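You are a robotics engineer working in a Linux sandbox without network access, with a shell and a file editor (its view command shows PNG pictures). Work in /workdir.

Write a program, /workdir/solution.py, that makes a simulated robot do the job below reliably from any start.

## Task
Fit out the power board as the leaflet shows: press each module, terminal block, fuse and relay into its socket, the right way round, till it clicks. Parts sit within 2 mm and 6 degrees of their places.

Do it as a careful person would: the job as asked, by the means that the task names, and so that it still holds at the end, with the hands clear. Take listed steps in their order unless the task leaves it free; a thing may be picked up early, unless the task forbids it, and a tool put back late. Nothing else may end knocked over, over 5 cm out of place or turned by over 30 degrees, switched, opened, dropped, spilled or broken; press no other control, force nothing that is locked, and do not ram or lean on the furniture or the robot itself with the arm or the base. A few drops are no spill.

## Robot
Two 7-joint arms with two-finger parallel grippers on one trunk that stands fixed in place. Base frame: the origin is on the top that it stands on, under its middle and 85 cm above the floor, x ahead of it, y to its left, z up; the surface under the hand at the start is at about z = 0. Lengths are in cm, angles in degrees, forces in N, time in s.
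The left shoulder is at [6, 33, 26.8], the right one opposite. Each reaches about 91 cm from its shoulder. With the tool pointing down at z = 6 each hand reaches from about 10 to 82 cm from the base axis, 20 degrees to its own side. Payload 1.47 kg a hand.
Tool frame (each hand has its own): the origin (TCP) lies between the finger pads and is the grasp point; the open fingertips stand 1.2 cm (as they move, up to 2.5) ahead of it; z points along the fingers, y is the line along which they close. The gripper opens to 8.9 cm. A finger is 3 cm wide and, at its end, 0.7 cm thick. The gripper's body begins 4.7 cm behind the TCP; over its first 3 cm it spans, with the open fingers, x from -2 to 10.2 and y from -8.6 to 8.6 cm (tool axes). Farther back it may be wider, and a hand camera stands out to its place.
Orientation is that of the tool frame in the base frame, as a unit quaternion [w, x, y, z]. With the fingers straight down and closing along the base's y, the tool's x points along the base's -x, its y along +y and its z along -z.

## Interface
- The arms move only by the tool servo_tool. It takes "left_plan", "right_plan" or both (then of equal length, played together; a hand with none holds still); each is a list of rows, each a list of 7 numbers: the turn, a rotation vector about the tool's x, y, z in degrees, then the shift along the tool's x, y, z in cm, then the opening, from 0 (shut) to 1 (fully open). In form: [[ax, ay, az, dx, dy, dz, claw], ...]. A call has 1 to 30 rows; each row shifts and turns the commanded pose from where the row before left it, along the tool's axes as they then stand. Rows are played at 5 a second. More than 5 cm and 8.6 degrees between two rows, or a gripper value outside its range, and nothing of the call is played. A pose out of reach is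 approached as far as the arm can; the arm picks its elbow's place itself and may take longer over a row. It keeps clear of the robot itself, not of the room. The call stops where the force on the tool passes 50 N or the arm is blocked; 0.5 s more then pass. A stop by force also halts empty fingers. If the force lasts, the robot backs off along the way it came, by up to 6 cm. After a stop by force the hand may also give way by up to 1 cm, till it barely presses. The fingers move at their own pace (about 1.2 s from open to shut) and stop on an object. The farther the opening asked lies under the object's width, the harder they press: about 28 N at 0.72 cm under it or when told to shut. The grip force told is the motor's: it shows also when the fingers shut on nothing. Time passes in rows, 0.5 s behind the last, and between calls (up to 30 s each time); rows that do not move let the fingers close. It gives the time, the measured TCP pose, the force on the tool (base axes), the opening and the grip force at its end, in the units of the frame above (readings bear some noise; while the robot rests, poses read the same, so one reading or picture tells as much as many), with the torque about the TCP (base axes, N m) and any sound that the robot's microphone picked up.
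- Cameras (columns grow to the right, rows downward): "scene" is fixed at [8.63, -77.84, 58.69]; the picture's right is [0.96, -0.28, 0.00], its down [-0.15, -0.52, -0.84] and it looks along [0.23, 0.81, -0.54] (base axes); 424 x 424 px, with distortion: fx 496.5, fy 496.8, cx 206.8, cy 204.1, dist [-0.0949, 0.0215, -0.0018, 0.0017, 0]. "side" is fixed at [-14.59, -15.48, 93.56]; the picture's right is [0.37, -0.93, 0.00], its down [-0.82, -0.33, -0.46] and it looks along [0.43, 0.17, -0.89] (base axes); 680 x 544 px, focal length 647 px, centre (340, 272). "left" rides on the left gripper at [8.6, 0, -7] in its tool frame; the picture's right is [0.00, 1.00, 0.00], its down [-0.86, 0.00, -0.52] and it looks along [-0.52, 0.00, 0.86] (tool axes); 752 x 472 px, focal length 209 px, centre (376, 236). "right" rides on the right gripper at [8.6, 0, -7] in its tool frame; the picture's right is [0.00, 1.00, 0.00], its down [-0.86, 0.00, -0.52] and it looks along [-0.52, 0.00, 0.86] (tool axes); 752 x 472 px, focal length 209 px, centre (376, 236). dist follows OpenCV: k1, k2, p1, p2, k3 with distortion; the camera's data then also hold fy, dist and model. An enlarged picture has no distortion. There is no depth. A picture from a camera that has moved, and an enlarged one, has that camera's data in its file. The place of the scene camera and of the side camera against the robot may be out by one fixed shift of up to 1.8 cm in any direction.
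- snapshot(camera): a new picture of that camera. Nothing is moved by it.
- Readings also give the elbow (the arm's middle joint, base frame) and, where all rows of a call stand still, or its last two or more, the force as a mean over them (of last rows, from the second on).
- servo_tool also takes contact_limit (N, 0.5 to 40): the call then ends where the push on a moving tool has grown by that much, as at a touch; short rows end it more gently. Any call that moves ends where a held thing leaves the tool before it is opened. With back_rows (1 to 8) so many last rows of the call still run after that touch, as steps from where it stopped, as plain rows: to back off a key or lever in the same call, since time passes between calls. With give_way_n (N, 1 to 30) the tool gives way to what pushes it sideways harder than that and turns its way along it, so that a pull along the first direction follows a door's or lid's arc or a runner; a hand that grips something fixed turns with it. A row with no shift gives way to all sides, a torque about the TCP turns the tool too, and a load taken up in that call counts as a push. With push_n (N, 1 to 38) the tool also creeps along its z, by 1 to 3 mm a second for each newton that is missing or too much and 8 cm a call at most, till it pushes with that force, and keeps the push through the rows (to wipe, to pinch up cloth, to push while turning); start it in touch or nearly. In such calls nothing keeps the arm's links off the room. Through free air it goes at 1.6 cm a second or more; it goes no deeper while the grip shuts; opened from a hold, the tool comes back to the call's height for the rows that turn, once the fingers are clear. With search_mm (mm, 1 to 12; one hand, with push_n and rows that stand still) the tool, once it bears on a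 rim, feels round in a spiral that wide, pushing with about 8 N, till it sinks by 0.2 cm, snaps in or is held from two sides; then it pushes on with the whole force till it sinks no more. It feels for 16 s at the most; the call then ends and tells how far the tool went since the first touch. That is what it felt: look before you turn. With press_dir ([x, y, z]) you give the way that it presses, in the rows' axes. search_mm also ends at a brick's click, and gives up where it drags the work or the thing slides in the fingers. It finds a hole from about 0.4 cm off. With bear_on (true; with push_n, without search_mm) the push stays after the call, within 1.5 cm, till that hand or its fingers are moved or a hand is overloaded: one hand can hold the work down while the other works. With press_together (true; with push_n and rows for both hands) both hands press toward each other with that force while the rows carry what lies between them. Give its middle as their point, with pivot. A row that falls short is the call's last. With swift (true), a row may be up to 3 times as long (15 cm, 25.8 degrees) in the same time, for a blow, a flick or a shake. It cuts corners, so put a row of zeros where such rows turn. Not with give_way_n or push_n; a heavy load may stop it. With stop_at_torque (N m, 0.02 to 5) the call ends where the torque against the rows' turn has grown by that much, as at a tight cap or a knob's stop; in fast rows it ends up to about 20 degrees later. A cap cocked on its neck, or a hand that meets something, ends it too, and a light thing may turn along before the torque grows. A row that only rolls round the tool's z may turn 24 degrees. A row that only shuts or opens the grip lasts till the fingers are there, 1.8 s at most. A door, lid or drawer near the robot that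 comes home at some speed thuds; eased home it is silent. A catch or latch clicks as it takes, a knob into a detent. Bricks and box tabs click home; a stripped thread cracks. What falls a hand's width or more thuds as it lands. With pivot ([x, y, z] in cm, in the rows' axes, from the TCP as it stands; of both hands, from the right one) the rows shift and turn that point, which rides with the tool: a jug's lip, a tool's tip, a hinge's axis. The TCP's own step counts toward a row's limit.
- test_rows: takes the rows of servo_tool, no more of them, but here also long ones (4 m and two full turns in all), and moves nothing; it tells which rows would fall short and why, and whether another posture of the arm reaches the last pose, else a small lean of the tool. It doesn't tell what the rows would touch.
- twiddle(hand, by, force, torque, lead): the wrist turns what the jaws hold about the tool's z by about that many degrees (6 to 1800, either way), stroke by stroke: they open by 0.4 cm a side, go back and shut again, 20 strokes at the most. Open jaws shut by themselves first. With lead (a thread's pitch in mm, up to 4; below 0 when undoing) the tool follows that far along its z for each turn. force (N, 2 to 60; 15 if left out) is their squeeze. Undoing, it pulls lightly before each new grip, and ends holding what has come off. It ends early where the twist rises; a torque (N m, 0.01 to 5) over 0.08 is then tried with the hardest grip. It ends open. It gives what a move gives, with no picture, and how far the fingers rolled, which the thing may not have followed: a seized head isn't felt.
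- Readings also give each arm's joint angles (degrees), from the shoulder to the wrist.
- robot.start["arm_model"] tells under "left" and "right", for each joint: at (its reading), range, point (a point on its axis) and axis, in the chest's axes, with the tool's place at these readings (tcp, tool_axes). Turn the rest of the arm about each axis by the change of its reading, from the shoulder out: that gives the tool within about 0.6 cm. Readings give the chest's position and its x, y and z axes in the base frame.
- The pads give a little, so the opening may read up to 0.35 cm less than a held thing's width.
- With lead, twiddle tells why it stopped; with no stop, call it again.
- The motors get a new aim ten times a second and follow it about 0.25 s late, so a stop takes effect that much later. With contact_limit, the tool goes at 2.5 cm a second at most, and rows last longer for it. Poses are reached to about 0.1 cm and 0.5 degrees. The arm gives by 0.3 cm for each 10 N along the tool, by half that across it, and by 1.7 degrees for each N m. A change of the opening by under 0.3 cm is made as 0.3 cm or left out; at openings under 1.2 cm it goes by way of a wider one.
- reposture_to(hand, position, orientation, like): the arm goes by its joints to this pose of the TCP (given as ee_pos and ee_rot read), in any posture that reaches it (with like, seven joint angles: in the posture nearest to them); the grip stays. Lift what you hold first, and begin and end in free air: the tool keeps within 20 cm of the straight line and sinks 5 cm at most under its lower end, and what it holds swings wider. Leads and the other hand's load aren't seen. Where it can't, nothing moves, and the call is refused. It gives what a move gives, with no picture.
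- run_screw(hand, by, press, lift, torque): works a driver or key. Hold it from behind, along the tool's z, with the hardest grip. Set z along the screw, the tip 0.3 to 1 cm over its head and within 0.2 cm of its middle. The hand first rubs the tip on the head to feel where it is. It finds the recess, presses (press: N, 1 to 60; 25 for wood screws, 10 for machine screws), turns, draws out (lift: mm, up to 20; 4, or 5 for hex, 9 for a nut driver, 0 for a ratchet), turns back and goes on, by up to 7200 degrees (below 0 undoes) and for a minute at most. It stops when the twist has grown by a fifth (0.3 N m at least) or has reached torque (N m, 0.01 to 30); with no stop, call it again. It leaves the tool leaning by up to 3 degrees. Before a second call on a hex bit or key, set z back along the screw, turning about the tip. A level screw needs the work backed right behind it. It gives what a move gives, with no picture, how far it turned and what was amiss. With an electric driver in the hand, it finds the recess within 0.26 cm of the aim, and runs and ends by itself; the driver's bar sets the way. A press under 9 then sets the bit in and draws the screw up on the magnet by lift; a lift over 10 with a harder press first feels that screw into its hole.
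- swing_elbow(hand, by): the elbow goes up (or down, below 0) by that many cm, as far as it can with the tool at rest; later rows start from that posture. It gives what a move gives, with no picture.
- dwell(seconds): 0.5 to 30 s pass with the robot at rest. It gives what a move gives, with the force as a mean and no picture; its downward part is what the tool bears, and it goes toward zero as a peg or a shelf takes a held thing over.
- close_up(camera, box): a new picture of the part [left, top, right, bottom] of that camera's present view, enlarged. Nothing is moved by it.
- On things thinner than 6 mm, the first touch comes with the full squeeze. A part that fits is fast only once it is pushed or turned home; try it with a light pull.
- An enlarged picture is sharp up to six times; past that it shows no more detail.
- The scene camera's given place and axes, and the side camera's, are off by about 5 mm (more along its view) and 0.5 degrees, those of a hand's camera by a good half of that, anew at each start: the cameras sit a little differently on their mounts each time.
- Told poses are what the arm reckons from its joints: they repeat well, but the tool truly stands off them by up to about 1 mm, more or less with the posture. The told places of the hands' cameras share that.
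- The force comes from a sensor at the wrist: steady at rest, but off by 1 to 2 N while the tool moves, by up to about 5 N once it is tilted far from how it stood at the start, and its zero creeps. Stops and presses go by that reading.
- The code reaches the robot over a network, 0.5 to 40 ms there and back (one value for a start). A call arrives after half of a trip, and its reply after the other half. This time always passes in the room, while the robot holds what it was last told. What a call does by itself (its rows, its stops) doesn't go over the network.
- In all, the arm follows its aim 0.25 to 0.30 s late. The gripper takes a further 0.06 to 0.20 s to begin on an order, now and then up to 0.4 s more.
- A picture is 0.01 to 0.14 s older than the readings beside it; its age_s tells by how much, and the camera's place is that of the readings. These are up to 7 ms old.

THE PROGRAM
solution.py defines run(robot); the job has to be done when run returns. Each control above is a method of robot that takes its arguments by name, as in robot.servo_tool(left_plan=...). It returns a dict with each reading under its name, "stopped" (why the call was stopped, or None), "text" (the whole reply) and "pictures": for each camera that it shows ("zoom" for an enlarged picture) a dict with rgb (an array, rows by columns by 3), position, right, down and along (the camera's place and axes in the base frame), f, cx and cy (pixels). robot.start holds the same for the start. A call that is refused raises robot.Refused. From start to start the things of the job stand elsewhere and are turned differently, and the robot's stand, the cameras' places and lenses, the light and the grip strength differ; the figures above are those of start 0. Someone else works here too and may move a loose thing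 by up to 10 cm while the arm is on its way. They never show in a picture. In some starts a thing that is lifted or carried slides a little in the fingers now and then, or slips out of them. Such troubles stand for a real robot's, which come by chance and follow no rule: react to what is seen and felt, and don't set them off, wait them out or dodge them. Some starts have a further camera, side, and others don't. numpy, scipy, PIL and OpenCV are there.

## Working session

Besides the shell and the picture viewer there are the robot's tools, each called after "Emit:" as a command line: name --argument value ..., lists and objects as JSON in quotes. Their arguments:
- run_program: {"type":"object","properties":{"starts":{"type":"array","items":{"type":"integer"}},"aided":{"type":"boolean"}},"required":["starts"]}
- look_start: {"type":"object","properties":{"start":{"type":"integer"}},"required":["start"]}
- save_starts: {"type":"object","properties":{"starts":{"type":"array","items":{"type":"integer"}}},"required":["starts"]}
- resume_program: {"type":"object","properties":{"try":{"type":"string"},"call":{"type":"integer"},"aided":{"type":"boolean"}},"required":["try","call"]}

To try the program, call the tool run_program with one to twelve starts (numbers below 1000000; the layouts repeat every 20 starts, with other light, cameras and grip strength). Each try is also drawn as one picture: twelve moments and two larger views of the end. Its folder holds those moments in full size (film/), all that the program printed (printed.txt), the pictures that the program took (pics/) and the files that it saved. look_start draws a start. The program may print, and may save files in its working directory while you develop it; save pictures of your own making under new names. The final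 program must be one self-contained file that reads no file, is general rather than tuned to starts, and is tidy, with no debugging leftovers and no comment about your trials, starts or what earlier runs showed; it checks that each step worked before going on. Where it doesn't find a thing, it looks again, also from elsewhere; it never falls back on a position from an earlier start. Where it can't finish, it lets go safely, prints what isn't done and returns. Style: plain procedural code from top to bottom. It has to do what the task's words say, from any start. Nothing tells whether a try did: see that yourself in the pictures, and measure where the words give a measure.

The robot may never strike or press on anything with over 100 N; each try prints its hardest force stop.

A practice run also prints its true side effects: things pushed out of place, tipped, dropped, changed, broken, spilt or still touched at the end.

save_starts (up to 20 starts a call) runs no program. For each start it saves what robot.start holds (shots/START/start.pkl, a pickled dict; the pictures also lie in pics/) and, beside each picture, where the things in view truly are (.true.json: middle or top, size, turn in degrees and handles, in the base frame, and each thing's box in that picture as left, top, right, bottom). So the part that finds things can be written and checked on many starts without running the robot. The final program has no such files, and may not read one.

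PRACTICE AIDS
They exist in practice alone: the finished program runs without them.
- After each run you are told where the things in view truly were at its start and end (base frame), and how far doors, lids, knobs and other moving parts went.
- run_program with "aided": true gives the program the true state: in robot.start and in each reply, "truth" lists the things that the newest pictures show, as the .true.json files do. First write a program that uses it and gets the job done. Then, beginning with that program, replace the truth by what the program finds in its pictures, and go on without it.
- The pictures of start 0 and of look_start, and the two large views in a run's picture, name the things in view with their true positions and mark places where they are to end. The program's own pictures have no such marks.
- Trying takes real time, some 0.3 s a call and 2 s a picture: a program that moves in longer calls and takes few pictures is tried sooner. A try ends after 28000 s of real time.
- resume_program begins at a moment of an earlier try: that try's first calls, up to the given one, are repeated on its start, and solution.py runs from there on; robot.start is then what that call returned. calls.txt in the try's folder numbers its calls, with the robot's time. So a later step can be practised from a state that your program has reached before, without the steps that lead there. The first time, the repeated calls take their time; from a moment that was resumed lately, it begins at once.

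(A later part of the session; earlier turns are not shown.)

```bash
cd /workdir; ls; wc -l src/*.py; diff -rq src bak/src_025
```

```text
__pycache__
bak
dev
dv.sh
mk.sh
pics
runs
shots
solution.py
src
start0
tr.py
    53 src/a_head.py
    49 src/b_models.py
    76 src/b_models2.py
   151 src/c_fit.py
    71 src/d_arm.py
   149 src/e_space.py
   274 src/f_move.py
   138 src/g_board.py
   273 src/h_search.py
   156 src/i_find.py
   249 src/j_plan.py
   186 src/k_handle.py
   111 src/l_fit.py
   116 src/m_run.py
  2052 total
Files src/h_search.py and bak/src_025/h_search.py differ
Files src/j_plan.py and bak/src_025/j_plan.py differ
```

```bash
cd /workdir; cat src/a_head.py src/b_models.py src/b_models2.py
```

```text
"""Fits out the power board in the leaflet's order: modules, terminal blocks, fuses, relays.

Lengths are in cm and angles in degrees. A pose is a 4 x 4 matrix.
"""
import functools
import itertools
from types import SimpleNamespace as Record

import cv2
import numpy as np
from scipy.ndimage import minimum_filter1d
from scipy.optimize import least_squares
from scipy.spatial import ConvexHull
from scipy.spatial.transform import Rotation


# ---------------------------------------------------------------- poses

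def pose(rot=np.eye(3), pos=(0, 0, 0)):
    T = np.eye(4)
    T[:3, :3], T[:3, 3] = rot, pos
    return T


def shift(x=0.0, y=0.0, z=0.0):
    return pose(pos=(x, y, z))


def turn(x=0.0, y=0.0, z=0.0):
    return pose(Rotation.from_rotvec([x, y, z], degrees=True).as_matrix())


def inverse(T):
    return pose(T[:3, :3].T, -T[:3, :3].T @ T[:3, 3])


def carry(T, points):
    return np.asarray(points, float) @ T[:3, :3].T + T[:3, 3]


def turn_vector(rot):
    return Rotation.from_matrix(rot).as_rotvec(degrees=True)


def unit(v):
    return v / (np.linalg.norm(v, axis=-1, keepdims=True) + 1e-12)


def apart(A, B):
    """Distance and angle between two poses."""
    return np.linalg.norm(A[:3, 3] - B[:3, 3]), np.linalg.norm(turn_vector(A[:3, :3].T @ B[:3, :3]))


# ---------------------------------------------------------------- what the kit looks like

PAINTS = {"bench": (120, 120, 120), "black": (30, 30, 30), "hole": (5, 5, 5), "white": (220, 220, 220), "metal": (150, 150, 150),
          "print": (90, 90, 90), "gold": (124, 86, 30), "yellow": (170, 115, 12), "red": (175, 22, 14), "blue": (28, 55, 126),
          "purple": (60, 36, 84), "green": (45, 130, 50), "pcb green": (18, 75, 35)}
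PAINT_INDEX = {name: k for k, name in enumerate(PAINTS)}


def edge_colour(inner, outer):
    """The direction in colour space along which an edge between two paints is looked for."""
    change = np.subtract(PAINTS[inner], PAINTS[outer], dtype=float)
    brightness = 0.3
    if "print" in (inner, outer) or (outer == "bench" and inner not in ("black", "white", "hole", "metal")):
        brightness = 0.0
    return unit(change - (1 - brightness) * change.mean())


EDGE_COLOUR = np.array([[edge_colour(inner, outer) for outer in PAINTS] for inner in PAINTS])


def block(xs, ys, zs, paint, bevel=0.0, edges=True):
    """A box; a single number stands for a span to both sides of zero."""
    spans = [sorted(span) if np.ndim(span) else (-span, span) for span in (xs, ys, zs)]
    return Record(low=[s[0] for s in spans], high=[s[1] for s in spans], paint=paint, bevel=bevel, edges=edges)


def about(middle, half):
    return middle - half, middle + half


def build_model(blocks, spacing=0.12):
    """The boxes as arrays, with points spread along their edges."""
    model = Record(low=np.array([b.low for b in blocks], float), high=np.array([b.high for b in blocks], float),
                   paint=np.array([PAINT_INDEX[b.paint] for b in blocks]), bevel=np.array([b.bevel for b in blocks]))
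    rows = []
    for k, b in enumerate(blocks):
        size = model.high[k] - model.low[k]
        for axis, side1, side2 in itertools.product(range(3), (0, 1), (0, 1)):
            count = int((size[axis] - 2 * b.bevel) / spacing) if b.edges else 0
            face1, face2 = np.eye(3)[(axis + 1) % 3], np.eye(3)[(axis + 2) % 3]
            for n in range(count):
                along = (b.bevel + (n + 0.5) / count * (size[axis] - 2 * b.bevel)) * np.eye(3)[axis]
                point = model.low[k] + along + size * (side1 * face1 + side2 * face2)
                rows.append([*point, *face1 * (2 * side1 - 1), *face2 * (2 * side2 - 1), k])
    rows = np.array(rows).reshape(-1, 10)
    model.edge = Record(point=rows[:, :3], face1=rows[:, 3:6], face2=rows[:, 6:9], box=rows[:, 9].astype(int))
    return model


# The board's frame: origin in the middle of its top face, x toward the relays, y toward the red fuse.
# A part's frame: origin in the middle of the face that comes to rest on its socket, axes as the board's once fitted.
RELAY_SEATS = [(3.4, 6.6, 1.3), (3.4, 1.6, 1.3)]
FUSE_SEATS = {"red": (-0.8, 7.0, 0.9), "blue": (-0.8, 3.8, 0.9), "yellow": (-0.8, 0.6, 0.9)}
TERMINAL_SEATS = {2: (-4.4, 5.6, 0.8), 4: (-4.4, -1.2, 0.8)}
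DRIVER_SEAT, CONTROLLER_SEAT = (3.2, -3.0, 0.85), (1.4, -7.2, 0.85)


def board_blocks():
    blocks = [block(5.89, 9.19, (-0.16, 0), "pcb green"), block(about(-0.6, 0.3), about(-3.4, 0.39), (0, 0.12), "black")]
    for x, y, top in RELAY_SEATS:
        blocks += [block(about(x, 1.49), about(y, 1.49), (0, top), "black"),
                   block((x - 1.458, x - 1.268), about(y, 1.31), (top, top + 0.003), "white"),
                   block((x - 1.5, x - 1.49), about(y, 1.31), (0.76, 1.19), "white")]
    for colour, (x, y, top) in FUSE_SEATS.items():
        blocks += [block(about(x, 0.445), about(y, 1.09), (0, top - 0.01), "black"),
                   block((x - 1.157, x - 0.543), about(y, 1.105), (0, 0.004), colour)]
    for poles, (x, y, top) in TERMINAL_SEATS.items():
        blocks += [block(about(x, 0.57), about(y, 0.254 * poles + 0.17), (0, top), "green"),
                   block(about(x, 0.373), about(y, 0.254 * poles - 0.026), (top, top + 0.003), "hole")]
    for (x, y, top), length, row in ((DRIVER_SEAT, 1.1, 0.635), (CONTROLLER_SEAT, 1.99, 0.762)):
        blocks += [block(about(x, length), about(y + row, 0.21), (0, top), "yellow"),
                   block(about(x, length), about(y - row, 0.21), (0, top), "black")]
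    return blocks


def pin_rows(count, row):
    blocks = []
    for y, paint in ((row, "yellow"), (-row, "black")):
        blocks.append(block(0.127 * count, about(y, 0.125), (0, 0.25), paint))
        blocks += [block(about(0.254 * (k - (count - 1) / 2), 0.032), about(y, 0.032), (-0.6, 0), "gold") for k in range(count)]
    return blocks


def controller_blocks():
    return [block(2.07, 0.905, (0.25, 0.41), "blue"), block(1.91, (0.625, 0.906), (0.41, 0.414), "yellow"),
            block((1.265, 2.15), 0.38, (0.41, 0.79), "metal", 0.05),
            block(about(-0.3, 0.36), 0.36, (0.41, 0.525), "black")] + pin_rows(15, 0.762)


def driver_blocks():
    return [block(1.185, 0.785, (0.25, 0.41), "purple"), block(1.025, (0.5, 0.786), (0.41, 0.414), "yellow"),
            block(0.455, 0.45, (0.5, 1.4), "metal"),
            block(about(-0.85, 0.14), 0.14, (0.41, 0.53), "metal", edges=False)] + pin_rows(8, 0.635)


def terminal_blocks(poles):
    half = 0.254 * poles
    blocks = [block(0.75, half + 0.06, (0, 1.2), "green", 0.05), block(0.355, half - 0.045, (-0.69, 0), "green"),
              block(0.275, half - 0.125, (-0.8, -0.69), "green")]
    for y in 0.508 * np.arange(poles) + 0.254 - half:
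        blocks += [block((-0.753, -0.75), about(y, 0.17), (0.3, 0.8), "black"),
                   block(about(-0.3, 0.17), about(y, 0.17), (1.2, 1.21), "metal", edges=False),
                   block(about(-0.3, 0.035), about(y, 0.16), (1.21, 1.215), "black")]
    return blocks


def fuse_blocks(colour):
    blocks = [block(0.2, 0.915, (0, 1.04), colour, 0.03), block(0.253, 0.948, (1.04, 1.235), colour, 0.03),
              block(0.16, 0.28, (1.235, 1.238), "print", edges=False)]
    for side in (1, -1):
        blocks += [block(0.04, (side * 0.2, side * 0.73), (-0.65, 0), "metal"),
                   block(0.08, about(side * 0.68, 0.09), (1.235, 1.238), "metal")]
    return blocks


def relay_blocks():
    return [block(1.39, 1.39, (0, 2.49), "black", 0.1), block((-1.27, -0.79), 1.215, (2.49, 2.493), "white"),
            block((-1.393, -1.39), 1.215, (0.19, 0.67), "white"), block((-0.35, 0.65), 1.05, (2.49, 2.492), "print", edges=False),
            block(about(0.85, 0.04), 0.325, (-1.1, 0), "gold"), block(about(-0.9, 0.325), 0.04, (-1.1, 0), "gold"),
            block(0.325, about(0.9, 0.04), (-1.1, 0), "gold"), block(0.325, about(-0.9, 0.04), (-1.1, 0), "gold")]


BOARD = build_model(board_blocks(), 0.2)
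```

```bash
cd /workdir; cat src/c_fit.py src/d_arm.py src/e_space.py
```

```text
# ---------------------------------------------------------------- fitting a model's edges to pictures

def project(view, points):
    """Pixel positions and depths of points given in the base frame."""
    q = (points - view.eye[:3, 3]) @ view.eye[:3, :3]
    depth = np.maximum(q[..., 2], 1e-3)
    return view.centre + view.f * q[..., :2] / depth[..., None], depth


def rays(view, pixels):
    flat = (np.asarray(pixels, float) - view.centre) / view.f
    return np.concatenate([flat, np.ones(flat.shape[:-1] + (1,))], -1) @ view.eye[:3, :3].T


def sample(image, pixels):
    grid = np.asarray(pixels, np.float32)
    return cv2.remap(image, grid[..., 0], grid[..., 1], cv2.INTER_LINEAR, borderMode=cv2.BORDER_REPLICATE)


def first_hit(model, origins, directions):
    """For each ray the first box that it meets (-1 for none) and how far along the ray that is."""
    slope = (1 / np.where(abs(directions) < 1e-9, 1e-9, directions)).astype(np.float32)
    origins = np.broadcast_to(origins, directions.shape).astype(np.float32)
    near, far = np.float32(0), np.float32(1e9)
    for axis in range(3):
        a = (model.low[:, axis].astype(np.float32) - origins[:, axis, None]) * slope[:, axis, None]
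        b = (model.high[:, axis].astype(np.float32) - origins[:, axis, None]) * slope[:, axis, None]
        near, far = np.maximum(near, np.minimum(a, b)), np.minimum(far, np.maximum(a, b))
    near = np.where(near <= far, near, np.inf)
    reach = near.min(1)
    return np.where(np.isfinite(reach), near.argmin(1), -1), reach


def hidden(view, points):
    """Which points lie outside the picture, or behind something known to stand in its way."""
    pixels, depth = project(view, points)
    height, width = view.image.shape[:2]
    out = (depth < 1) | (pixels < 3).any(-1) | (pixels[..., 0] > width - 4) | (pixels[..., 1] > height - 4)
    for model, T in view.blockers:
        eye = carry(inverse(T), view.eye[:3, 3])
        out |= first_hit(model, eye, carry(inverse(T), points) - eye)[1] < 0.998
    return out


def silhouette(model, eye):
    """The points on the model's edges where, seen from eye, one paint borders on another."""
    edge = model.edge
    sight = eye - edge.point
    index = np.nonzero(((sight * edge.face1).sum(1) > 0) != ((sight * edge.face2).sum(1) > 0))[0]
    point, corner, box = edge.point[index], edge.face1[index] + edge.face2[index], edge.box[index]
    along = np.cross(edge.face1[index], edge.face2[index])
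    outward = unit(np.cross(along, sight[index]))
    outward *= np.sign((outward * corner).sum(1))[:, None]
    inside, _ = first_hit(model, eye, point - 0.008 * outward - eye)
    outside, _ = first_hit(model, eye, point + 0.02 * outward - eye)
    inner, outer = model.paint[box], np.where(outside < 0, PAINT_INDEX["bench"], model.paint[outside])
    keep = (inside == box) & EDGE_COLOUR[inner, outer].any(1)
    point = point + model.bevel[box, None] * (outward - corner)
    return point[keep], along[keep], outward[keep], inner[keep], outer[keep]


def outline(model, T, view):
    """The model's edge points in a view, and the change of colour to expect across each."""
    found = silhouette(model, carry(inverse(T), view.eye[:3, 3]))
    shown = ~hidden(view, carry(T, found[0]))
    point, along, outward, inner, outer = (values[shown] for values in found)
    pixel = project(view, carry(T, point))[0]
    normal = unit(project(view, carry(T, point + 0.01 * along))[0] - pixel)[:, ::-1] * [1, -1]
    normal *= np.sign((normal * (project(view, carry(T, point + 0.01 * outward))[0] - pixel)).sum(1))[:, None]
    either_way = ((inner == PAINT_INDEX["metal"]) | view.shadowless) & (outer == PAINT_INDEX["bench"])
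    return Record(point=point, pixel=pixel, normal=normal, change=EDGE_COLOUR[inner, outer], either_way=either_way)


def edge_profiles(view, line, reach):
    """How strongly the picture shows the expected change at each whole step across the edge points."""
    steps = np.arange(-reach - 1, reach + 2)
    across = line.pixel[:, None] + steps[None, :, None] * line.normal[:, None]
    along = (line.normal[:, ::-1] * [1, -1])[:, None] * 1.5
    colours = sum(sample(view.image, across + k * along) for k in (-1, 0, 1)) / 3
    level = colours.mean(2)
    level = 0.5 * level.mean(1, keepdims=True) + 0.25 * (level[:, :-2] + level[:, 2:]) + 12
    change = (colours[:, :-2] - colours[:, 2:]) / level[..., None]
    profile = (change * line.change[:, None]).sum(2)
    return np.where(line.either_way[:, None], np.maximum(profile, 0.9 * abs(change.mean(2))), profile)


def nearest_peaks(profile, expected, window):
    """The offset and strength of the best edge near the expected offset in each profile."""
    reach = profile.shape[1] // 2
    steps = np.arange(1 - reach, reach)
    middle = profile[:, 1:-1]
    peak = (middle >= profile[:, :-2]) & (middle > profile[:, 2:]) & (middle > 0)
    merit = np.sqrt(np.where(peak, middle, 0)) * np.exp(-0.5 * ((steps - expected[:, None]) / window) ** 2)
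    rows, best = np.arange(len(profile)), merit.argmax(1)
    a, b, c = profile[rows, best], profile[rows, best + 1], profile[rows, best + 2]
    offset = steps[best] + np.clip(0.5 * (a - c) / np.minimum(a - 2 * b + c, -1e-6), -0.5, 0.5)
    return offset, np.where(merit[rows, best] > 1e-4, np.clip(b / 0.16 - 0.2, 0, 1), 0)


def fit_edges(terms, start, spread, windows=(0.12, 0.06, 0.03, 0.015), prior=None):
    """Finds the numbers x that lay model edges on picture edges.

    Each term is (model, view, placing), where placing(x) is the model's pose as that view has it. spread says
    how far each number may stray from prior. Returns x and the share of the edges that the pictures confirm.
    """
    x, spread = np.array(start, float), np.asarray(spread, float)
    prior = x.copy() if prior is None else prior
    support = 0.0
    for window in windows:
        found = []
        for model, view, placing in terms:
            T = placing(x)
            line = outline(model, T, view)
            if len(line.point) < 4:
                continue
            scale = view.f / project(view, T[None, :3, 3])[1][0]
            width = max(window * scale, 0.9)
            slopes = np.zeros((len(line.point), len(x)))
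            for k in np.nonzero(spread)[0]:
                moved = placing(x + 1e-3 * (np.arange(len(x)) == k))
                if abs(moved - T).max() > 0:
                    slopes[:, k] = ((project(view, carry(moved, line.point))[0] - line.pixel) * line.normal).sum(1) / 1e-3
            found.append((edge_profiles(view, line, int(2.5 * width) + 2), slopes, width, max(0.025 * scale, 1.2)))
        if not found:
            return x, 0.0
        step = np.zeros(len(x))
        for narrowing in (1.0, 0.8, 0.6, 0.5):
            normal_matrix = np.diag(1 / np.maximum(spread, 1e-6) ** 2)
            pull, agreement = normal_matrix @ (prior - x), []
            for profile, slopes, width, tolerance in found:
                offset, strength = nearest_peaks(profile, slopes @ step, width * narrowing)
                miss = offset - slopes @ step
                weight = 0.5 * strength / (1 + (miss / (width * narrowing)) ** 2) ** 2 / width
                normal_matrix += slopes.T @ (slopes * weight[:, None])
                pull += slopes.T @ (weight * offset)
                agreement.append(strength * np.exp(-0.5 * (miss / tolerance) ** 2))
            step = np.linalg.solve(normal_matrix, pull)
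        x += step
        support = np.concatenate(agreement).mean()
    return x, support


def nudged(T, x, frame):
    """T shifted by x[:3] along the axes of frame and turned by x[3:] about them."""
    return frame @ shift(*x[:3]) @ turn(*x[3:]) @ inverse(frame) @ T


def fit_pose(model, T, views, spread, windows=(0.12, 0.08, 0.05, 0.03, 0.015), frame=None, prior=None):
    frame = shift(*T[:3, 3]) if frame is None else frame
    x, support = fit_edges([(model, view, lambda x: nudged(T, x, frame)) for view in views], np.zeros(6), spread, windows, prior)
    return nudged(T, x, frame), support


# ---------------------------------------------------------------- the arms' geometry

DOWN = turn(y=180)
UPPER_ARM, FOREARM, WRIST_TO_TOOL = np.array([5.25, 0, 29.3]), np.array([-7.75, 0, 34.25]), np.array([-7.6, 0, 24.67])
JOINT_LOW = np.array([-175, -116, -175, -3, -175, -95, -175.0])
JOINT_HIGH = np.array([175, 118, 175, 181, 175, 178, 175.0])


def about_y(angles):
    c, s, o = np.cos(np.radians(angles)), np.sin(np.radians(angles)), np.zeros(np.shape(angles))
    return np.stack([c, o, s, o, o + 1, o, -s, o, c], -1).reshape(np.shape(angles) + (3, 3))


def about_z(angles):
    c, s, o = np.cos(np.radians(angles)), np.sin(np.radians(angles)), np.zeros(np.shape(angles))
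    return np.stack([c, -s, o, s, c, o, o, o, o + 1], -1).reshape(np.shape(angles) + (3, 3))


def arctan(y, x):
    return np.degrees(np.arctan2(y, x))


def link_frames(arm, postures):
    """Axes and origins of the seven links for each posture; the last pair is the tool's."""
    q = np.atleast_2d(postures) * arm.signs
    axes = [about_z(q[:, 0])]
    for k in range(1, 7):
        axes.append(axes[-1] @ (about_y if k % 2 else about_z)(q[:, k]))
    axes[6] = axes[6] * [-1, -1, 1]
    shoulder = np.broadcast_to(arm.shoulder, (len(q), 3))
    elbow = shoulder + axes[2] @ UPPER_ARM
    wrist = elbow + axes[3] @ FOREARM
    return axes, [shoulder, shoulder, elbow, elbow, wrist, wrist, wrist + axes[5] @ WRIST_TO_TOOL]


def tool_at(arm, posture):
    axes, origins = link_frames(arm, posture)
    return pose(axes[6][0], origins[6][0])


def true_tool(arm, told, joints, zero):
    """Where the tool stands if each joint is off its reading by zero."""
    return tool_at(arm, joints + zero) @ inverse(tool_at(arm, joints)) @ told


def postures_for(arm, T, last_joint=np.arange(-172, 173, 4.0)):
    """All postures that put the tool at T, solved in closed form for each setting of the last joint."""
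    hand_axes = (T[:3, :3] * [-1, -1, 1]) @ about_z(-last_joint)
    wrist = T[:3, 3] - arm.shoulder - hand_axes @ WRIST_TO_TOOL
    upper, fore = np.linalg.norm(UPPER_ARM), np.linalg.norm(FOREARM)
    bend = ((wrist ** 2).sum(1) - upper ** 2 - fore ** 2) / (2 * upper * fore)
    elbow = np.degrees(np.arccos(np.clip(bend, -1, 1))) + arctan(*UPPER_ARM[::2]) - arctan(*FOREARM[::2])
    lean = arctan(*(UPPER_ARM + about_y(elbow) @ FOREARM).T[::2])
    line, hinge = unit(wrist), hand_axes[:, :, 1]
    along = (line * hinge).sum(1)
    swivel = -along / (np.tan(np.radians(elbow - lean)) * np.sqrt(1 - along ** 2) + 1e-9)
    across = unit(hinge - along[:, None] * line)
    possible = (abs(bend) < 0.97) & (abs(swivel) < 1)
    found = []
    for way in (1, -1):
        side = swivel[:, None] * across + way * np.sqrt(np.maximum(1 - swivel ** 2, 0))[:, None] * np.cross(line, across)
        A = np.stack([side, np.cross(line, side), line], -1) @ about_y(-lean)
        B = (A @ about_y(elbow)).transpose(0, 2, 1) @ hand_axes
        for sign in (1, -1):
            found.append(np.stack([arctan(sign * A[:, 1, 2], sign * A[:, 0, 2]), sign * arctan(np.hypot(A[:, 0, 2], A[:, 1, 2]), A[:, 2, 2]),
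                                   arctan(sign * A[:, 2, 1], -sign * A[:, 2, 0]), elbow, arctan(-B[:, 0, 1], B[:, 1, 1]),
                                   arctan(-B[:, 2, 0], B[:, 2, 2]), last_joint], 1)[possible])
    found = np.concatenate(found) * arm.signs
    return found[((found > JOINT_LOW + 4) & (found < JOINT_HIGH - 4)).all(1)]


# ---------------------------------------------------------------- what must not be bumped

TABLE, MAT_TOP, FOAM_TOP = -2.08, -1.18, -0.18
WIDEST = 8.89
LOOSE_PARTS_HEIGHT = 4.8


def solids_of(blocks, T=np.eye(4)):
    """Rounded boxes, one in a row: axes, middle, half sizes of the core, and the radius around the core."""
    return placed(T, np.array([[*np.eye(3).ravel(), *np.add(b.high, b.low) / 2,
                                *np.maximum(np.subtract(b.high, b.low) / 2 - b.bevel, 0), b.bevel] for b in blocks]))


def placed(T, solids):
    axes = T[:3, :3] @ solids[:, :9].reshape(-1, 3, 3)
    return np.c_[axes.reshape(-1, 9), carry(T, solids[:, 9:12]), solids[:, 12:]]


def balls_of(blocks, spacing):
    """Balls (x, y, z, radius) spread over the surfaces of rounded boxes."""
    balls = []
    for row in solids_of(blocks):
        counts = np.ceil(2 * row[12:15] / spacing).astype(int) + 1
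        grid = np.array(list(itertools.product(*(np.linspace(-1, 1, n) for n in counts))))
        grid = grid[abs(grid).max(1) == 1]
        balls.append(np.c_[row[9:12] + grid * row[12:15], np.full(len(grid), row[15])])
    return np.concatenate(balls)


def as_solids(balls):
    return np.c_[np.tile(np.eye(3).ravel(), (len(balls), 1)), balls[:, :3], np.zeros((len(balls), 3)), balls[:, 3]]


def moved(T, balls):
    return np.c_[carry(T, balls[:, :3]), balls[:, 3]]


def gaps(balls, solids, within=4.0):
    """How far each ball is from the nearest solid, as long as that is less than within."""
    def distances(points, some):
        axes = some[:, :9].reshape(-1, 3, 3)
        local = (points @ axes.transpose(1, 0, 2).reshape(3, -1)).reshape(len(points), -1, 3)
        out = abs(local - np.einsum("nj,njk->nk", some[:, 9:12], axes)) - some[:, 12:15]
        x, y, z = np.maximum(out, 0).transpose(2, 0, 1)
        return np.sqrt(x * x + y * y + z * z) + np.minimum(np.maximum(np.maximum(out[..., 0], out[..., 1]), out[..., 2]), 0) - some[:, 15]

    flat = balls.reshape(-1, 4)
    middle = (flat[:, :3].min(0) + flat[:, :3].max(0)) / 2
    spread = (np.linalg.norm(flat[:, :3] - middle, axis=1) + flat[:, 3]).max()
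    near = solids[distances(middle[None], solids)[0] < spread + within]
    if not len(near):
        return np.full(balls.shape[:-1], within)
    return np.minimum(distances(flat[:, :3], near).min(1) - flat[:, 3], within).reshape(balls.shape[:-1])


def fingertip(opening):
    """How far the fingertips stand ahead of the tool's origin."""
    return np.sqrt(5.5 ** 2 - (opening / 2 - 0.9) ** 2) - 2.97


def finger_blocks(opening):
    tip, blocks = fingertip(opening), []
    for side in (1, -1):
        inner = side * opening / 2
        blocks += [block(1.6, (inner, inner + side * 0.72), (tip - 4.3, tip), "black"),
                   block(0.9, (inner + side * 0.5, inner + side * 1.4), (tip - 4.3, tip - 0.65), "black")]
    return blocks


def palm_blocks(opening):
    tip = fingertip(opening)
    blocks = [block(2.7, 5.2, (-8, -4.4), "white", 1.0), block(3.6, 5.3, (-15, -7), "white", 1.5), block((-5.3, -3), 1.8, (-15, -8.3), "black")]
    for side in (1, -1):
        inner = side * opening / 2
        blocks += [block(1.55, (inner, inner + side * 2.2), (tip - 7.2, tip - 3.7), "black", 0.4),
                   block(1.2, (inner + side, inner + side * 4.9), (-8, tip - 5.3), "black", 0.6)]
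    return blocks


CAMERA_BLOCKS = [block((6.3, 10.2), 2.3, (-10.7, -6.7), "black", 0.5), block((3, 7.5), 1.0, (-13.5, -9), "black", 1.0)]
LINK_BALLS = np.array([  # link, place in its frame, radius
    (0, 0, 0, -22, 5), (0, 0, 0, -16, 5), (0, 0, 0, -10, 5), (0, 0, 0, -5, 5.5), (0, 0, 0, 0, 6), (1, 0, 6.5, 0, 6), (1, 0, 5, 8, 5.5),
    (1, 0, 1, 15, 5), (2, -4, 0, -9, 5), (2, 0, 3, 0, 5.5), (3, 0, -4, 0, 5.5), (3, -4, -3, 6, 5), (3, -7.75, 0, 12, 4.5),
    (3, -7.75, 0, 19, 4.5), (4, 0, -3, -9, 4.5), (4, 0, -6, -4, 4.3), (4, 0, -6, 0, 4.3), (5, 0, 1.5, 0, 4.3), (5, -4, 0, 0, 4.5),
    (5, -7.6, 0, 1, 4.5), (5, -7.6, 0, 6, 4.3), (6, 0, 2, -11.5, 4), (6, 0, -2, -11.5, 4), (6, 0, 2.7, -6.5, 3), (6, 0, -2.7, -6.5, 3),
    (6, 8.3, 0, -8.7, 3), (6, -4, 0, -11, 2.5), (6, 0, 0, -0.5, 2.8)])
LINKS = LINK_BALLS[:, 0].astype(int)
MAY_MEET = (LINKS[:, None] - LINKS[None, :] >= 3) & ((LINKS[None, :] < 2) | (LINKS[:, None] == 6))


@functools.lru_cache(maxsize=None)
def hand_shape(opening):
    fingers, rest = finger_blocks(opening), palm_blocks(opening) + CAMERA_BLOCKS
    return Record(solids=solids_of(fingers + rest), body=balls_of(rest, 1.6), coarse=balls_of(fingers + rest, 4.4), tips=balls_of(fingers, 0.55),
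                  model=build_model(fingers + palm_blocks(opening), 99))


def arm_balls(arm, postures):
    axes, origins = link_frames(arm, postures)
    mirror = np.array([1, arm.signs[0], 1])
    centres = np.stack([origins[link] + axes[link] @ (mirror * row[1:4]) for link, row in zip(LINKS, LINK_BALLS)], 1)
    return np.concatenate([centres, np.broadcast_to(LINK_BALLS[:, 4:], centres.shape[:2] + (1,))], -1)


def arm_solids(arm, posture, opening):
    """An arm as an obstacle for the other one, with the berth that the robot itself wants between them."""
    links = as_solids(arm_balls(arm, posture)[0][LINKS < 6] + [0, 0, 0, 1.2])
    return np.concatenate([links, placed(tool_at(arm, posture), hand_shape(round(opening, 1)).solids)])


def arm_gaps(arm, postures, solids):
    """For each posture how far the arm stays from the solids and from itself."""
    balls = arm_balls(arm, postures)
    a, b = np.nonzero(MAY_MEET)
    own = np.linalg.norm(balls[:, a, :3] - balls[:, b, :3], axis=-1) - balls[:, a, 3] - balls[:, b, 3]
    return np.minimum(gaps(balls[:, (LINKS > 0) & (LINKS < 6)], solids).min(1), own.min(1))


def stand_solids(arms):
    """The post between the arms, and the flanges under them."""
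    blocks = [block(4.7, 4.7, (-5, 14.7), None, 4.7), block((-10, 8), 3.2, (10, 13.5), None)]
    post = solids_of([block(2.4, 2.4, (-3, 80), None, 2.4)], shift(z=12) @ turn(y=-12))
    flanges = [solids_of([block(6.1, 2.6, (0, 1.2), None)], shift(*arm.shoulder[:2]) @ turn(z=angle))
               for arm in arms for angle in range(0, 180, 45)]
    columns = [solids_of([block(4.7, 4.7, (-5, 19), None, 4.7)], shift(*arm.shoulder[:2])) for arm in arms]
    return np.concatenate([solids_of(blocks), post] + flanges + columns)


def berth_solids(arms):
    """The room about the post and under the shoulders that the robot keeps its hands out of."""
    about_shoulder = [(x, 0, 6.15, 7.25) for x in (-1.75, 0, 1.75)] + [(x, 0, z, 6.5) for x in (-1, 1) for z in (11, 14, 17, 20)]
    return as_solids(np.concatenate([[(0, 0, 4.1, 5.6)]] + [np.add(about_shoulder, [*arm.shoulder[:2], 0, 0]) for arm in arms]))


def bench_solids(site, board):
    """The table and what is set up on it about the site (mat, fuse foam, leaflet, bench tools, drawers, shelf), and the board in its brackets."""
    blocks = [block(150, 150, (TABLE - 9, TABLE), None), block(9.1, 25, (TABLE - 9, MAT_TOP), None),
              block(about(-4.8, 0.8), about(17.8, 6.3), (TABLE, FOAM_TOP), None),
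              block((-7, 4.5), (36, 42), (TABLE, 2.2), None), block((-1.4, 3.6), (36.4, 42), (0, 4.1), None),
              block((-7, 4.5), (42, 51), (TABLE, 5), None), block((-15, 50), (51, 100), (TABLE, 12), None),
              block((29, 70), 150, (TABLE, 120), None), block((19, 70), (35, 150), (TABLE, 120), None)]
    leaflet = solids_of([block((0, 15), (-21.5, 23.5), (0, 30.2), None)], site @ shift(10.3, 0, TABLE) @ turn(y=26))
    mounted = [block(6.0, 9.3, (TABLE, 0), None), block(6.3, 9.65, (TABLE, -0.85), None), block((-5.0, -3.6), (-7.4, -5.0), (0, 1.2), None)]
    for x, y in itertools.product((1, -1), repeat=2):
        mounted += [block((x * 4.5, x * 6.72), (y * 7.9, y * 10.07), (TABLE, -0.42), None), block((x * 5, x * 5.8), (y * 8.3, y * 9.1), (0, 0.25), None)]
    mounted += [b for b in board_blocks() if b.high[2] - b.low[2] > 0.5]
    return np.concatenate([solids_of(blocks, site), leaflet, solids_of(mounted, board)])
```

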